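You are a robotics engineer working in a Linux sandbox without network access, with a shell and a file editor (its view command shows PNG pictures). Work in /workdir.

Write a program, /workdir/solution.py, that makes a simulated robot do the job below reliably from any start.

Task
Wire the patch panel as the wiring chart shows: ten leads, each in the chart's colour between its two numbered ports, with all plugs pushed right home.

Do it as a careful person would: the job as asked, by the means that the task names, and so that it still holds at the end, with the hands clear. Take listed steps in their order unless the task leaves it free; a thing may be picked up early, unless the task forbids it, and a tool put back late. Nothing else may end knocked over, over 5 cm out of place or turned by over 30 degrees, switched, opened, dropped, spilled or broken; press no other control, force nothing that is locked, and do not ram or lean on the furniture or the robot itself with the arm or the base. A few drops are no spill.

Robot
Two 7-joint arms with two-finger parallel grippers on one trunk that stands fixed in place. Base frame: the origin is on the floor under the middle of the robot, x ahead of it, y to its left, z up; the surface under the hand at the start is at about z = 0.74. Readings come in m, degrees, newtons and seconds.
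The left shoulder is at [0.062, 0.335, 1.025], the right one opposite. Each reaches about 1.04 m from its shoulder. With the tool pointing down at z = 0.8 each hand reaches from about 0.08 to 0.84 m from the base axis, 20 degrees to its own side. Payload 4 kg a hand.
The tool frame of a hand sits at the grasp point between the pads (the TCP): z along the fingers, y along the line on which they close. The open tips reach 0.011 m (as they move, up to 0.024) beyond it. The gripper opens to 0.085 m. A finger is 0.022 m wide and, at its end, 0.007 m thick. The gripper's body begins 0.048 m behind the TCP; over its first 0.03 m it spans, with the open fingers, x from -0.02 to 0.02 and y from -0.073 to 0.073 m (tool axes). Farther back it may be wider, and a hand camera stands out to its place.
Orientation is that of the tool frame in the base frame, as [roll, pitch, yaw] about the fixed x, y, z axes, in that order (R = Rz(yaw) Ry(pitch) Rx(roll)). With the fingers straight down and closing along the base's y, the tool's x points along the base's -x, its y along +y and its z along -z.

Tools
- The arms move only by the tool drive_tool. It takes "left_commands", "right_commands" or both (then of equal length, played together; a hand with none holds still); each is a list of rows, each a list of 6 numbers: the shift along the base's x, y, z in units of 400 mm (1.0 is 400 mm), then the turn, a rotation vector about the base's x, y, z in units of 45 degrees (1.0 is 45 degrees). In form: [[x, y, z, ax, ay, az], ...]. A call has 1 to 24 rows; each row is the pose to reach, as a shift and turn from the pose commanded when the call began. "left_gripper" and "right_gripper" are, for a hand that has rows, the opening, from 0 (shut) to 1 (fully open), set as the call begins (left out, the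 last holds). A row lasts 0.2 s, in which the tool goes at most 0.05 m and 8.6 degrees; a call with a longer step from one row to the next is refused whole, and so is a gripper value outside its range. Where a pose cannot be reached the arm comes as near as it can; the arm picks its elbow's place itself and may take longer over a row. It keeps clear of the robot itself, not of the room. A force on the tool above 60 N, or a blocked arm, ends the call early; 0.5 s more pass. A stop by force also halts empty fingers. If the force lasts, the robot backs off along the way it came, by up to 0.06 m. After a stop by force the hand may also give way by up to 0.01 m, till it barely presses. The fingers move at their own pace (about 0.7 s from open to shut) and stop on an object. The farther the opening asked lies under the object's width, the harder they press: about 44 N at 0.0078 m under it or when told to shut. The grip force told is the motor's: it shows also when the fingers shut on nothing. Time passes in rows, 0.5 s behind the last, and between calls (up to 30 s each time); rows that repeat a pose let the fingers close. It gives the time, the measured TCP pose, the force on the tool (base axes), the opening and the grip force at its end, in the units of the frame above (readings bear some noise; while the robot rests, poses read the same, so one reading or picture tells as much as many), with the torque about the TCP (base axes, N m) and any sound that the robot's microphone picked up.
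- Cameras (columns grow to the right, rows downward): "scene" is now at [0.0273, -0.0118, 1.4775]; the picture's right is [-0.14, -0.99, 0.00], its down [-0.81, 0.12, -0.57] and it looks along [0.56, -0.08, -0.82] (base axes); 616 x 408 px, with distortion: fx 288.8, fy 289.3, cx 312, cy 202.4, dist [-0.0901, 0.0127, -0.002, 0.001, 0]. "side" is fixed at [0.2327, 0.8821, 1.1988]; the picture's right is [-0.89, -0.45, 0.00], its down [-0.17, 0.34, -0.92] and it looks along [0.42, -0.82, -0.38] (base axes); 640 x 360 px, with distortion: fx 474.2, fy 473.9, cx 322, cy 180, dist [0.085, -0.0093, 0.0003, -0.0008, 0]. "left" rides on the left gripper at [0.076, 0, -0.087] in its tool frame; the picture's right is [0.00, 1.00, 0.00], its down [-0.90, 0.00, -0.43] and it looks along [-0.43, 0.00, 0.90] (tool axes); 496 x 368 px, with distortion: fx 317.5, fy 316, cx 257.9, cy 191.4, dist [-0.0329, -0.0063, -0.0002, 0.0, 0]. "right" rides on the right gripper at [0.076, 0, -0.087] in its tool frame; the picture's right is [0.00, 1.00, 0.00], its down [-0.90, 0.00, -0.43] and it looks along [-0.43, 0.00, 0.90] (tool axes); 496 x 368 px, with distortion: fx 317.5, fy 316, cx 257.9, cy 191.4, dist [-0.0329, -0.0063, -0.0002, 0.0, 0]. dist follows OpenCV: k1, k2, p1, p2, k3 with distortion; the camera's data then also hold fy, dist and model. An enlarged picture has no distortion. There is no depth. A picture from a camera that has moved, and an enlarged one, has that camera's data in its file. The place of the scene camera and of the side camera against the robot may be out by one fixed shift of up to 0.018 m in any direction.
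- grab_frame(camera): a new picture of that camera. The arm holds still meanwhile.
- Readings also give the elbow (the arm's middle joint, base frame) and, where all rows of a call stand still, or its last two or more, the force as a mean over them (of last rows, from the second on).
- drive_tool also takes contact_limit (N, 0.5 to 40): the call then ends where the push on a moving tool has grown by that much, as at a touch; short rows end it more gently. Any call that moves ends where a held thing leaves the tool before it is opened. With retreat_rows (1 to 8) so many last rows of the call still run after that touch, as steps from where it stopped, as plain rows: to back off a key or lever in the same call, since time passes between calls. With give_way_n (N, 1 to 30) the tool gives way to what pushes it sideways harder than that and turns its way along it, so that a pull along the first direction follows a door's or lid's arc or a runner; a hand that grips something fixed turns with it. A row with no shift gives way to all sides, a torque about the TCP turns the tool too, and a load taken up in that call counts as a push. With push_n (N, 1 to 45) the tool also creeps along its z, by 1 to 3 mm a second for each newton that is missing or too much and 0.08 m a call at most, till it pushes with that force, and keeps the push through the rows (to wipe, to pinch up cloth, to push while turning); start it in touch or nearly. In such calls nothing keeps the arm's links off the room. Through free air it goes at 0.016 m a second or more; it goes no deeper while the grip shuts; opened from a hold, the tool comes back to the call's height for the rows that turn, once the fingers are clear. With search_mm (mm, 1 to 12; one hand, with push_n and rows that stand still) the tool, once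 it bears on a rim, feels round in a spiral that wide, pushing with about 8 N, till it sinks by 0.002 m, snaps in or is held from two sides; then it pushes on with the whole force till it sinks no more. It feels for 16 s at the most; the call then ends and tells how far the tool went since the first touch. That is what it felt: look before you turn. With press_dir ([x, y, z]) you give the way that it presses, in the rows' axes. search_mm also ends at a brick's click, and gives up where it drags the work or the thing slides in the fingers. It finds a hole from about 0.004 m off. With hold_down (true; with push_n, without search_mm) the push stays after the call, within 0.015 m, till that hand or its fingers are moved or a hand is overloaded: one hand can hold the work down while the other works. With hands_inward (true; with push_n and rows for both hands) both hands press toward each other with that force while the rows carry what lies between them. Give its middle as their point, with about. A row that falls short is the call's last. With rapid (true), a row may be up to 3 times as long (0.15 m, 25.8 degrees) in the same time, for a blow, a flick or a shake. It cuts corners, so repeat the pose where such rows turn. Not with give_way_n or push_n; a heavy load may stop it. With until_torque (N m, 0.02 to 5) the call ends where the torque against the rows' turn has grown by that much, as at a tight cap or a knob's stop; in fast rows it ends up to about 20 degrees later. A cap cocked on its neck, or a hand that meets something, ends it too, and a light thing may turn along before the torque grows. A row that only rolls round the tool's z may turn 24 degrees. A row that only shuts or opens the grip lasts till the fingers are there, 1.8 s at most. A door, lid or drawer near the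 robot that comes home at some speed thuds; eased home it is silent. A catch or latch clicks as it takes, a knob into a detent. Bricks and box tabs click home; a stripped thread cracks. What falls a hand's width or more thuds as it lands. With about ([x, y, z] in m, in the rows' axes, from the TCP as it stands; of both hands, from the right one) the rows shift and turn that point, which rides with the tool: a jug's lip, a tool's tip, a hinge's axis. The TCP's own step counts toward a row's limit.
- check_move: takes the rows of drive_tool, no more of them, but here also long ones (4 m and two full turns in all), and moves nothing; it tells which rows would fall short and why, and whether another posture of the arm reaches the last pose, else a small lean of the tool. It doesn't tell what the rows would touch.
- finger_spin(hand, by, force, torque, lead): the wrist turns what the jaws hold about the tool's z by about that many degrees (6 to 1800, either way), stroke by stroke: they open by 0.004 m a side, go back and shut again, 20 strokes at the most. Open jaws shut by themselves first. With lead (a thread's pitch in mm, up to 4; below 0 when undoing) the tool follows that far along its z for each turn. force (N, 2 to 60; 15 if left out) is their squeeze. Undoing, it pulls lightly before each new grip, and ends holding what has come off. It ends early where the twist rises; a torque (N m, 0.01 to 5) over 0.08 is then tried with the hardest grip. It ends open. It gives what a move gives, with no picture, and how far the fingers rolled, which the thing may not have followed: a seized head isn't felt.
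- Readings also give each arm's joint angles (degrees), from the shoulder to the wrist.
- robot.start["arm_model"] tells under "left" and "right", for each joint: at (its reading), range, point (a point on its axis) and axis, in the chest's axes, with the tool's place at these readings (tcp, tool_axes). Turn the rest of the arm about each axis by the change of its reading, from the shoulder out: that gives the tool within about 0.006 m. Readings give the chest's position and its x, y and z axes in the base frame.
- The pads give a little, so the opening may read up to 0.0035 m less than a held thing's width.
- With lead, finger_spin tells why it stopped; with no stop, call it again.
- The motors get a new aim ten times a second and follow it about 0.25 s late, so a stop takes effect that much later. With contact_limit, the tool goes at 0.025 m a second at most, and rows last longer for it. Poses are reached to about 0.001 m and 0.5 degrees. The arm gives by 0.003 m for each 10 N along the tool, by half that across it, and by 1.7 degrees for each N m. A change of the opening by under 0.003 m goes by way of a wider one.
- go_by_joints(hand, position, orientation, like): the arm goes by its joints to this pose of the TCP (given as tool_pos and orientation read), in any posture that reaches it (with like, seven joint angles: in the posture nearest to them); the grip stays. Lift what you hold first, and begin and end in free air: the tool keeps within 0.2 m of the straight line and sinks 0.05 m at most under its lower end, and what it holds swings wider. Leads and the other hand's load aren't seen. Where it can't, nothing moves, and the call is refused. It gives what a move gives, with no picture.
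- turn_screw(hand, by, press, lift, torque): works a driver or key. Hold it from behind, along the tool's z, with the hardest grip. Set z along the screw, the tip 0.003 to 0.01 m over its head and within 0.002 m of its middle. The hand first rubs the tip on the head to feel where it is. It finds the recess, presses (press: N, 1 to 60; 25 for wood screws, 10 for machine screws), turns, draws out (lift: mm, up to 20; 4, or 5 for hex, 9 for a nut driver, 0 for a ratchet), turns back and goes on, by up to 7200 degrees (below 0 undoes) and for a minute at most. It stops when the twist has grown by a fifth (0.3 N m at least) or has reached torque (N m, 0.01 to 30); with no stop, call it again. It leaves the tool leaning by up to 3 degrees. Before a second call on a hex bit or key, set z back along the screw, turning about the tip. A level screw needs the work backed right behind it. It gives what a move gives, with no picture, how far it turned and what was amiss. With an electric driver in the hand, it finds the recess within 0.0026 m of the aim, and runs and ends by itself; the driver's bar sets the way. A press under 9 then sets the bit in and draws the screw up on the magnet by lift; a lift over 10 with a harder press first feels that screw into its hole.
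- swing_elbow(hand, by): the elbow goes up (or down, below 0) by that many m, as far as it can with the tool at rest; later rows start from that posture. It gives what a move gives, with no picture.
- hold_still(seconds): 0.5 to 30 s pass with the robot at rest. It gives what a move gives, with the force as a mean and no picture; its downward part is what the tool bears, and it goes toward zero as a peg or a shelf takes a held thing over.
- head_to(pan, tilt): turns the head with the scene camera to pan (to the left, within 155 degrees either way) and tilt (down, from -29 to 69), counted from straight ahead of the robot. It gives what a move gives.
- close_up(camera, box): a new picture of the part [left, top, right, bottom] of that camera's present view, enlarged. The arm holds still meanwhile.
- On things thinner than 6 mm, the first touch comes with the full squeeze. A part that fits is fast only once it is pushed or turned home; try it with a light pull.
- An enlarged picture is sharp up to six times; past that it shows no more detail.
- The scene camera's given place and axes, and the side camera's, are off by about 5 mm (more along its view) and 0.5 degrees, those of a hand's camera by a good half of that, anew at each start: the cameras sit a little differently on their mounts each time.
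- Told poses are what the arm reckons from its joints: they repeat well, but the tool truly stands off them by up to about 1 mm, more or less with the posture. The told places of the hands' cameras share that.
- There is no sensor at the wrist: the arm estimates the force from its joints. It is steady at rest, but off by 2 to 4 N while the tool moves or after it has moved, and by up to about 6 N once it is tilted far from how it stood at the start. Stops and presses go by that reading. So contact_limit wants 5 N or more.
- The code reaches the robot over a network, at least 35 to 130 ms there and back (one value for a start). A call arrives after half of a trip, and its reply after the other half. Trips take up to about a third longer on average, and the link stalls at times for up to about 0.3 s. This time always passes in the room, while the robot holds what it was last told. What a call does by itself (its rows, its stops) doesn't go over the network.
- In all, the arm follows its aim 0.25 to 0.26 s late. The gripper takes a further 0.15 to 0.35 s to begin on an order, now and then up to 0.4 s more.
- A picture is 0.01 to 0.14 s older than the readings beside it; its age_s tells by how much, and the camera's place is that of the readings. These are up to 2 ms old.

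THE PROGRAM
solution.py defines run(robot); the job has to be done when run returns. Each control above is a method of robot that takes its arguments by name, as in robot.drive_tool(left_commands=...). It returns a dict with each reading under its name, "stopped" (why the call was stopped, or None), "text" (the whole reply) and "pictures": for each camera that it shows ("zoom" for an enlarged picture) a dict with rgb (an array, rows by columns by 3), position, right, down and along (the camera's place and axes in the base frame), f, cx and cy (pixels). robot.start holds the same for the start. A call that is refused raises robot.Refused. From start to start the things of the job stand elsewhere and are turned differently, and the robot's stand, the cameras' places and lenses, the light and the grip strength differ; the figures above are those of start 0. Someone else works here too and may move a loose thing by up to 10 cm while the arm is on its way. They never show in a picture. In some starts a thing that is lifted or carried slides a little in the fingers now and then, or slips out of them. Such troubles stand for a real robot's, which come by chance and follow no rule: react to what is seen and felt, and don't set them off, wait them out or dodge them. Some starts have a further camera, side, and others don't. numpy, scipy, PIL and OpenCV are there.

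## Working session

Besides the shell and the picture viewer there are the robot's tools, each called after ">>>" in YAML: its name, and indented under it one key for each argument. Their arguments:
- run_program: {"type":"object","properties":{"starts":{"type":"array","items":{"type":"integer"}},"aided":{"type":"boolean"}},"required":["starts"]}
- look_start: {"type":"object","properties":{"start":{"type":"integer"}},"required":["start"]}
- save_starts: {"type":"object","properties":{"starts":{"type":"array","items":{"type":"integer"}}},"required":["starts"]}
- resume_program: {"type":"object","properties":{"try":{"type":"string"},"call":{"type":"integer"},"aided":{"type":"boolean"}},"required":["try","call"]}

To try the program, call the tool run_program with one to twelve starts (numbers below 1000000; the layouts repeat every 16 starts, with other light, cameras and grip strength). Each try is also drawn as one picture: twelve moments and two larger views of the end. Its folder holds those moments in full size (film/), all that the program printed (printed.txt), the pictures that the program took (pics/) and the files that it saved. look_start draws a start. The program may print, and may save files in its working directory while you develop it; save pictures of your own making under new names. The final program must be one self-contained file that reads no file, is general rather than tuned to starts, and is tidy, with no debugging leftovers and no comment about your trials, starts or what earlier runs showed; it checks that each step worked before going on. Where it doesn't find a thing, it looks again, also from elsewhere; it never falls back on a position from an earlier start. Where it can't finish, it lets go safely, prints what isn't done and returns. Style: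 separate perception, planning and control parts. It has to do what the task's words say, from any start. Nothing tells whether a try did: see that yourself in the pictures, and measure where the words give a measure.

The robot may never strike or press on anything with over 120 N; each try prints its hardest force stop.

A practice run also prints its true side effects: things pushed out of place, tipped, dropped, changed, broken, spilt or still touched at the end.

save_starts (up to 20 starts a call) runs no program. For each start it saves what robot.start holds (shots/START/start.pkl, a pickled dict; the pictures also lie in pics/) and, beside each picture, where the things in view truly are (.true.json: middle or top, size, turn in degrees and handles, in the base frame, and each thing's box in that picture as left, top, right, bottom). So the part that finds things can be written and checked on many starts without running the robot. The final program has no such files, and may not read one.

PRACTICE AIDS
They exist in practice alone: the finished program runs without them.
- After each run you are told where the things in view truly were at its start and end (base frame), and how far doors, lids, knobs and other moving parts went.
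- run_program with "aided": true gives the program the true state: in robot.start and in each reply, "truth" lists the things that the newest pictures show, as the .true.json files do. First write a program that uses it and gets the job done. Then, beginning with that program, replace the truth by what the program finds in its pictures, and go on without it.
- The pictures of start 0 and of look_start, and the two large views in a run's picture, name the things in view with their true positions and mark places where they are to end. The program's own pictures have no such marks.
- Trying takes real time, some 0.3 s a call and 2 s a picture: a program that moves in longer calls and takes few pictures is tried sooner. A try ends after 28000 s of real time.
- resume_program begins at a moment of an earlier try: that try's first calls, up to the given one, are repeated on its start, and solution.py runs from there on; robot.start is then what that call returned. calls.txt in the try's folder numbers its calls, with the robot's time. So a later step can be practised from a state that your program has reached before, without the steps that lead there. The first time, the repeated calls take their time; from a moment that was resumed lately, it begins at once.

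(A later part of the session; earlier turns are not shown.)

View /workdir/viz/e1.png

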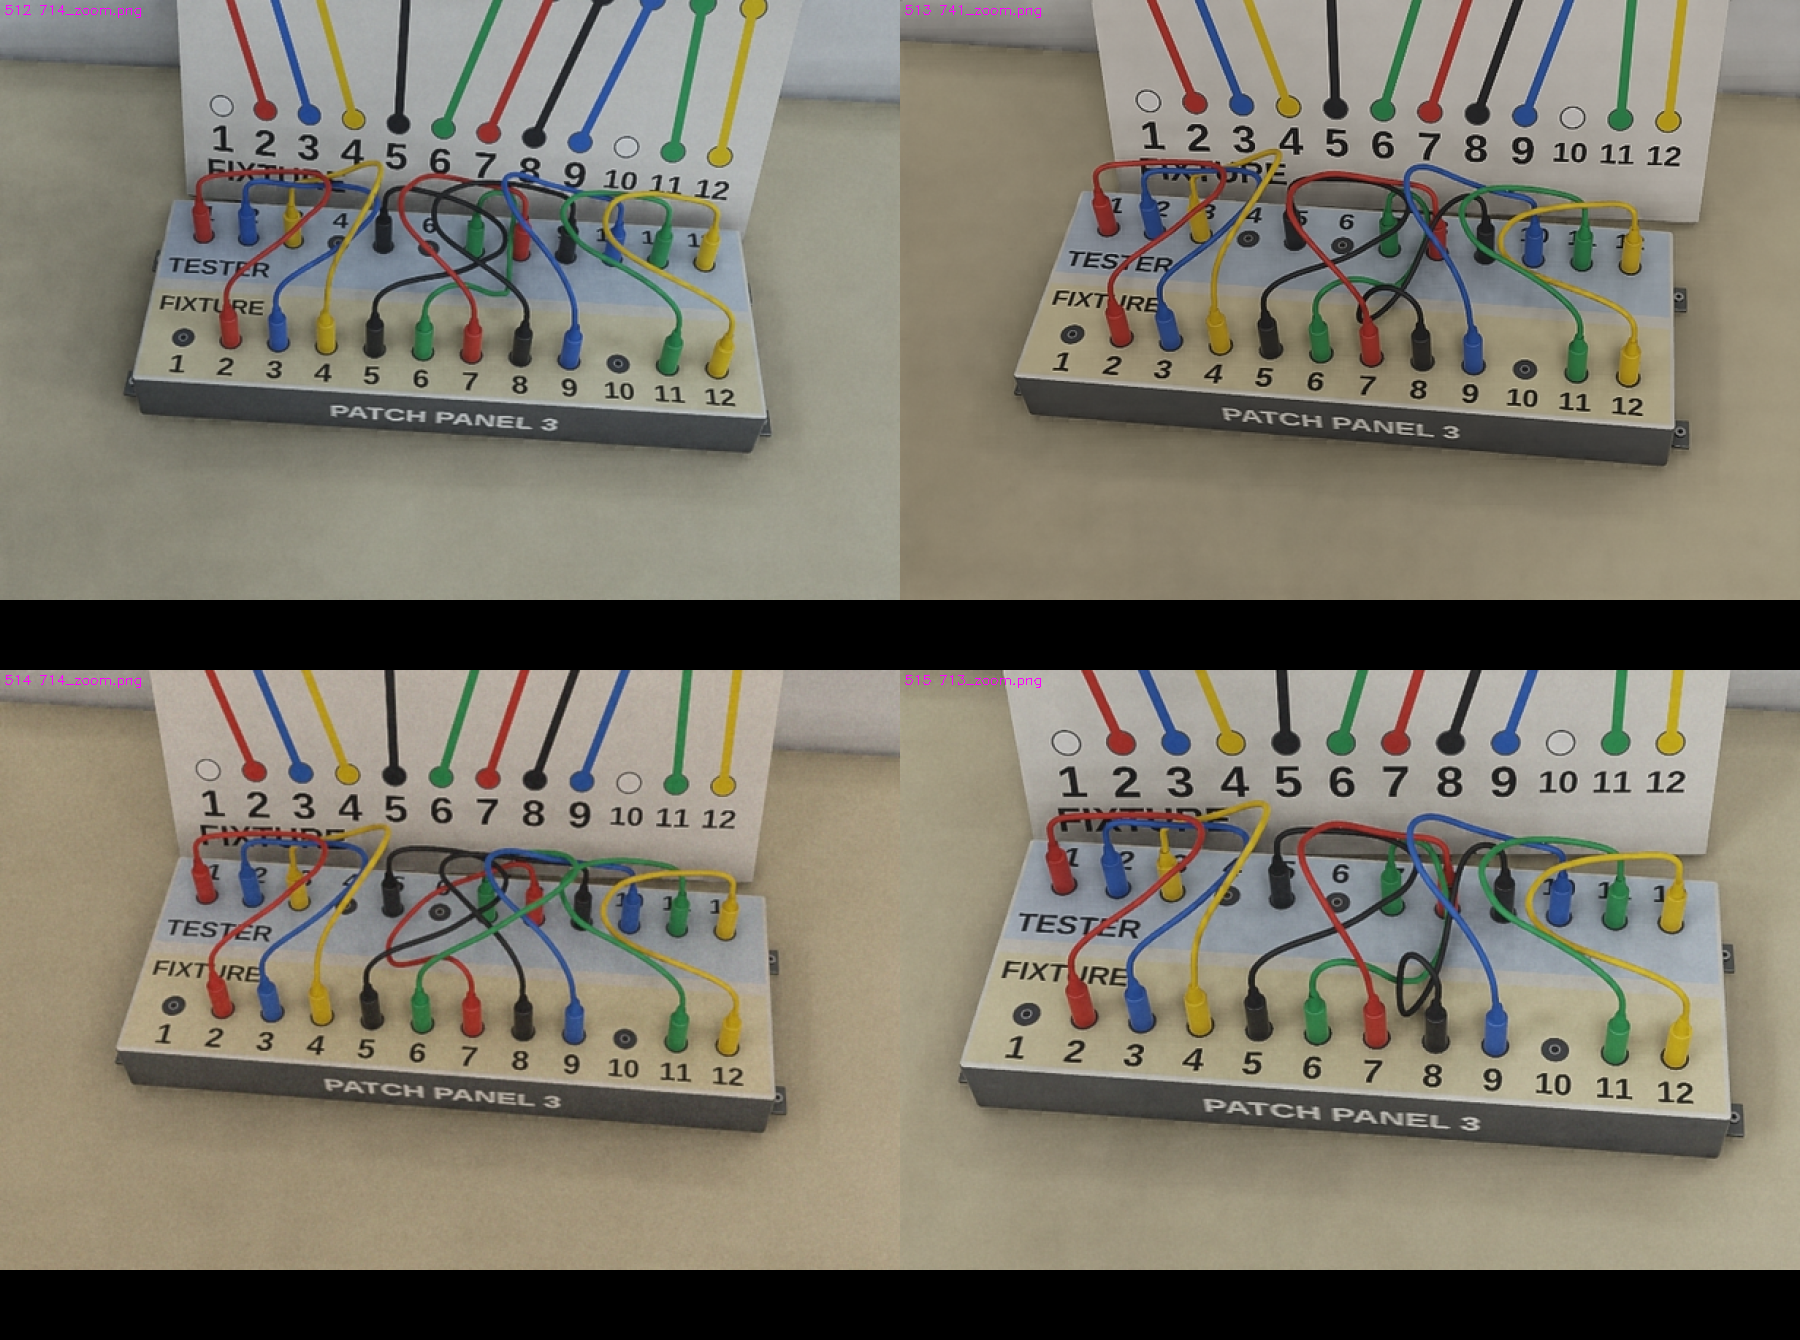

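View /workdir/viz/e2.png

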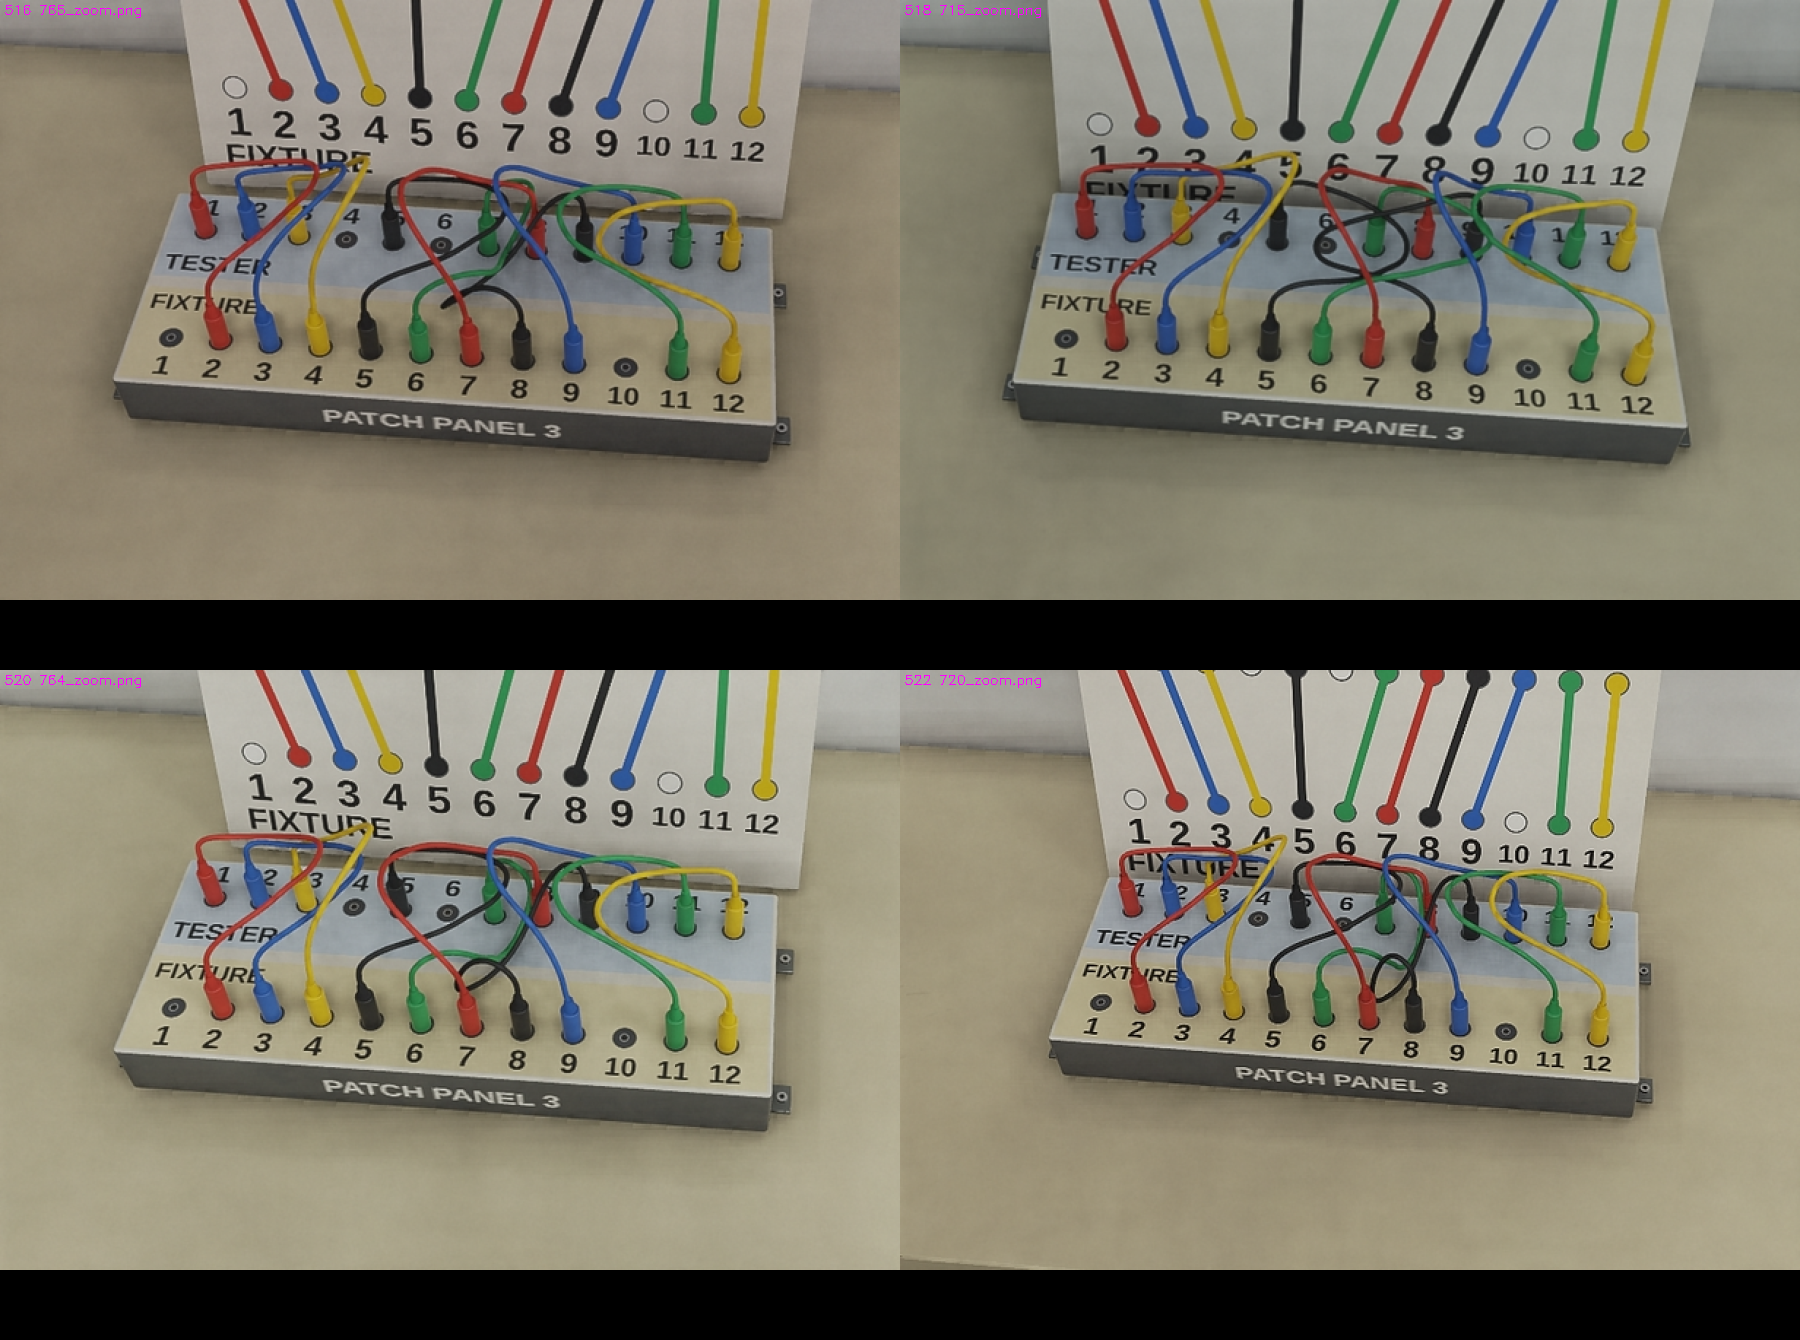

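View /workdir/viz/e3.png

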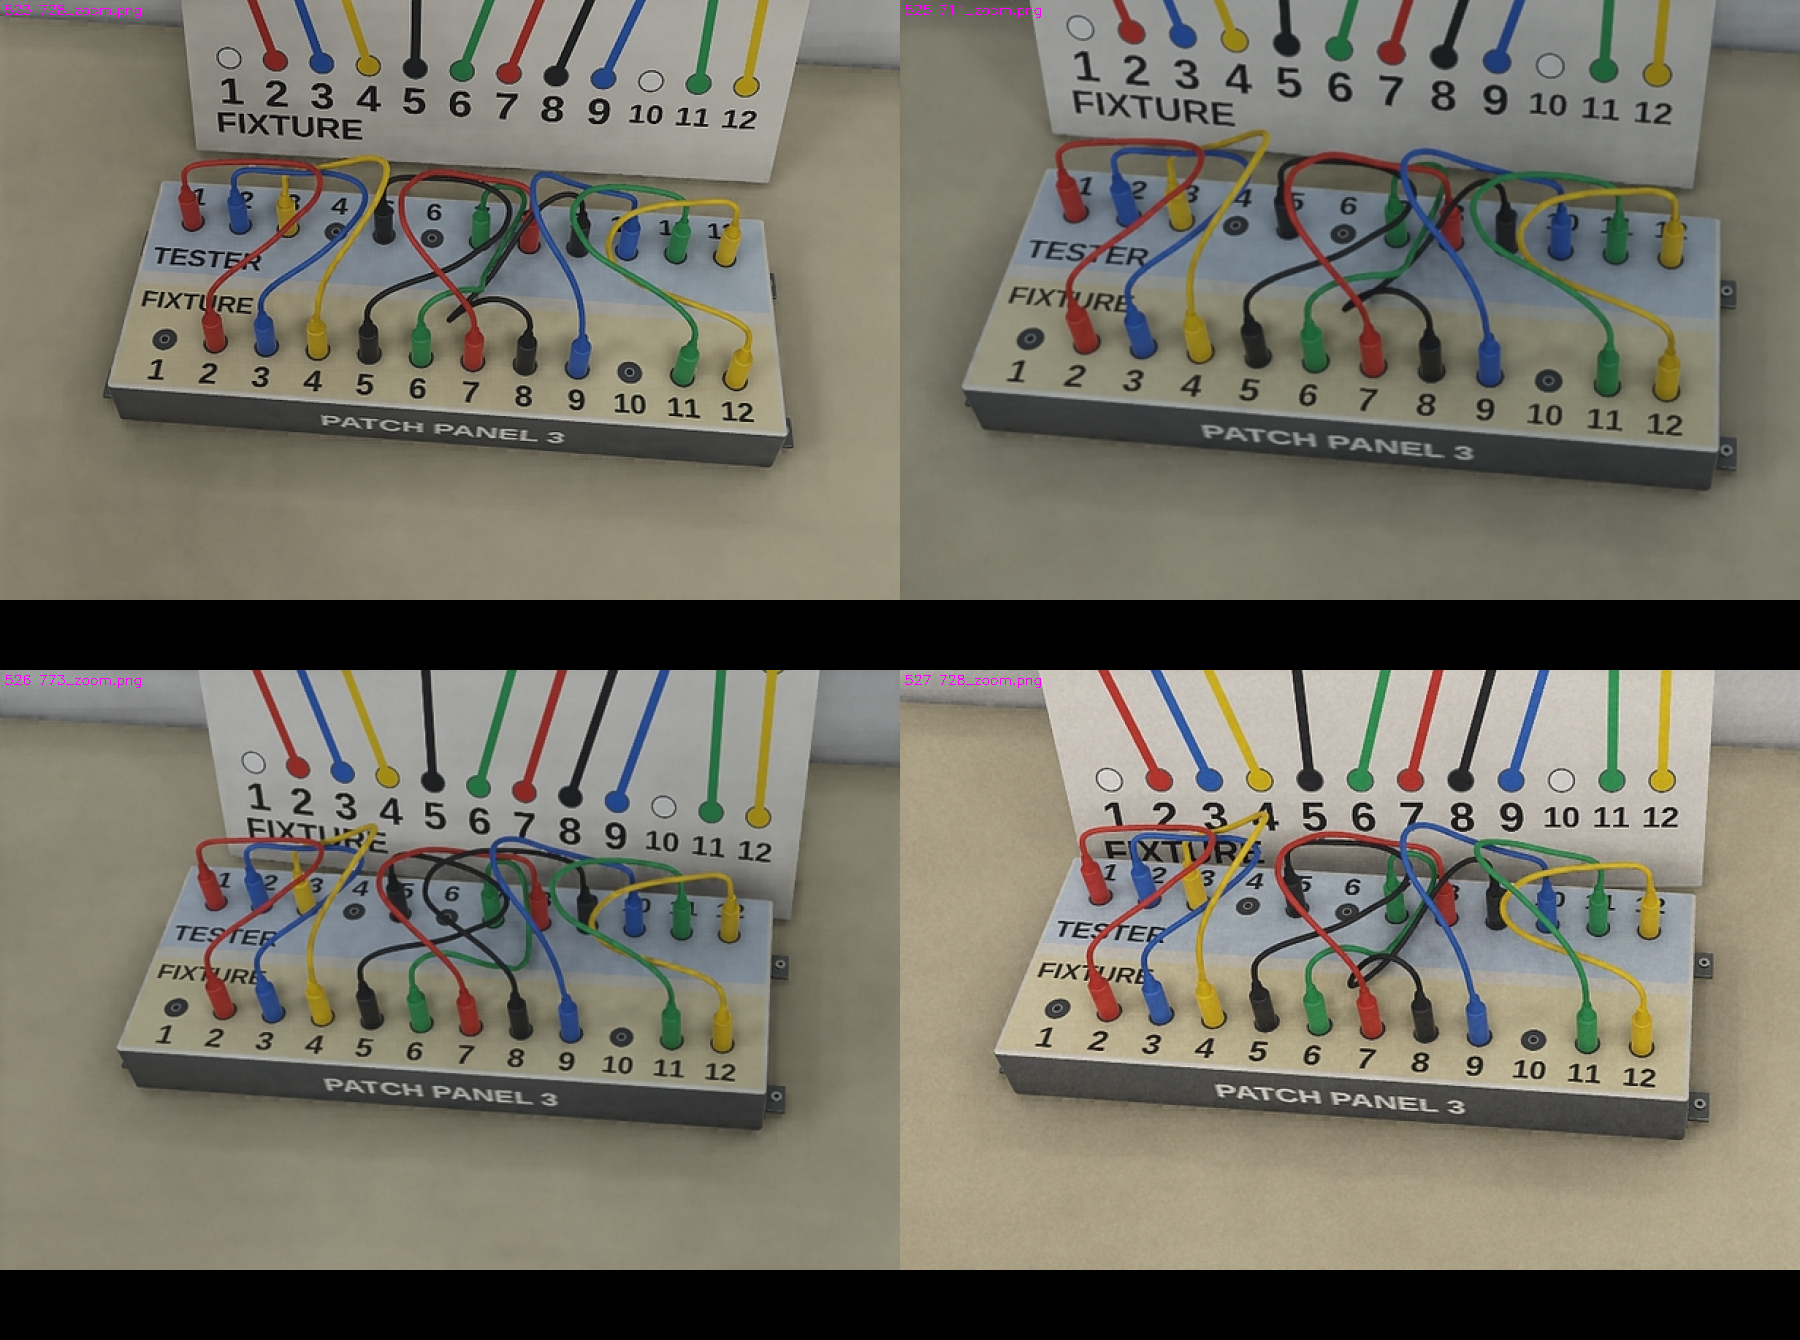

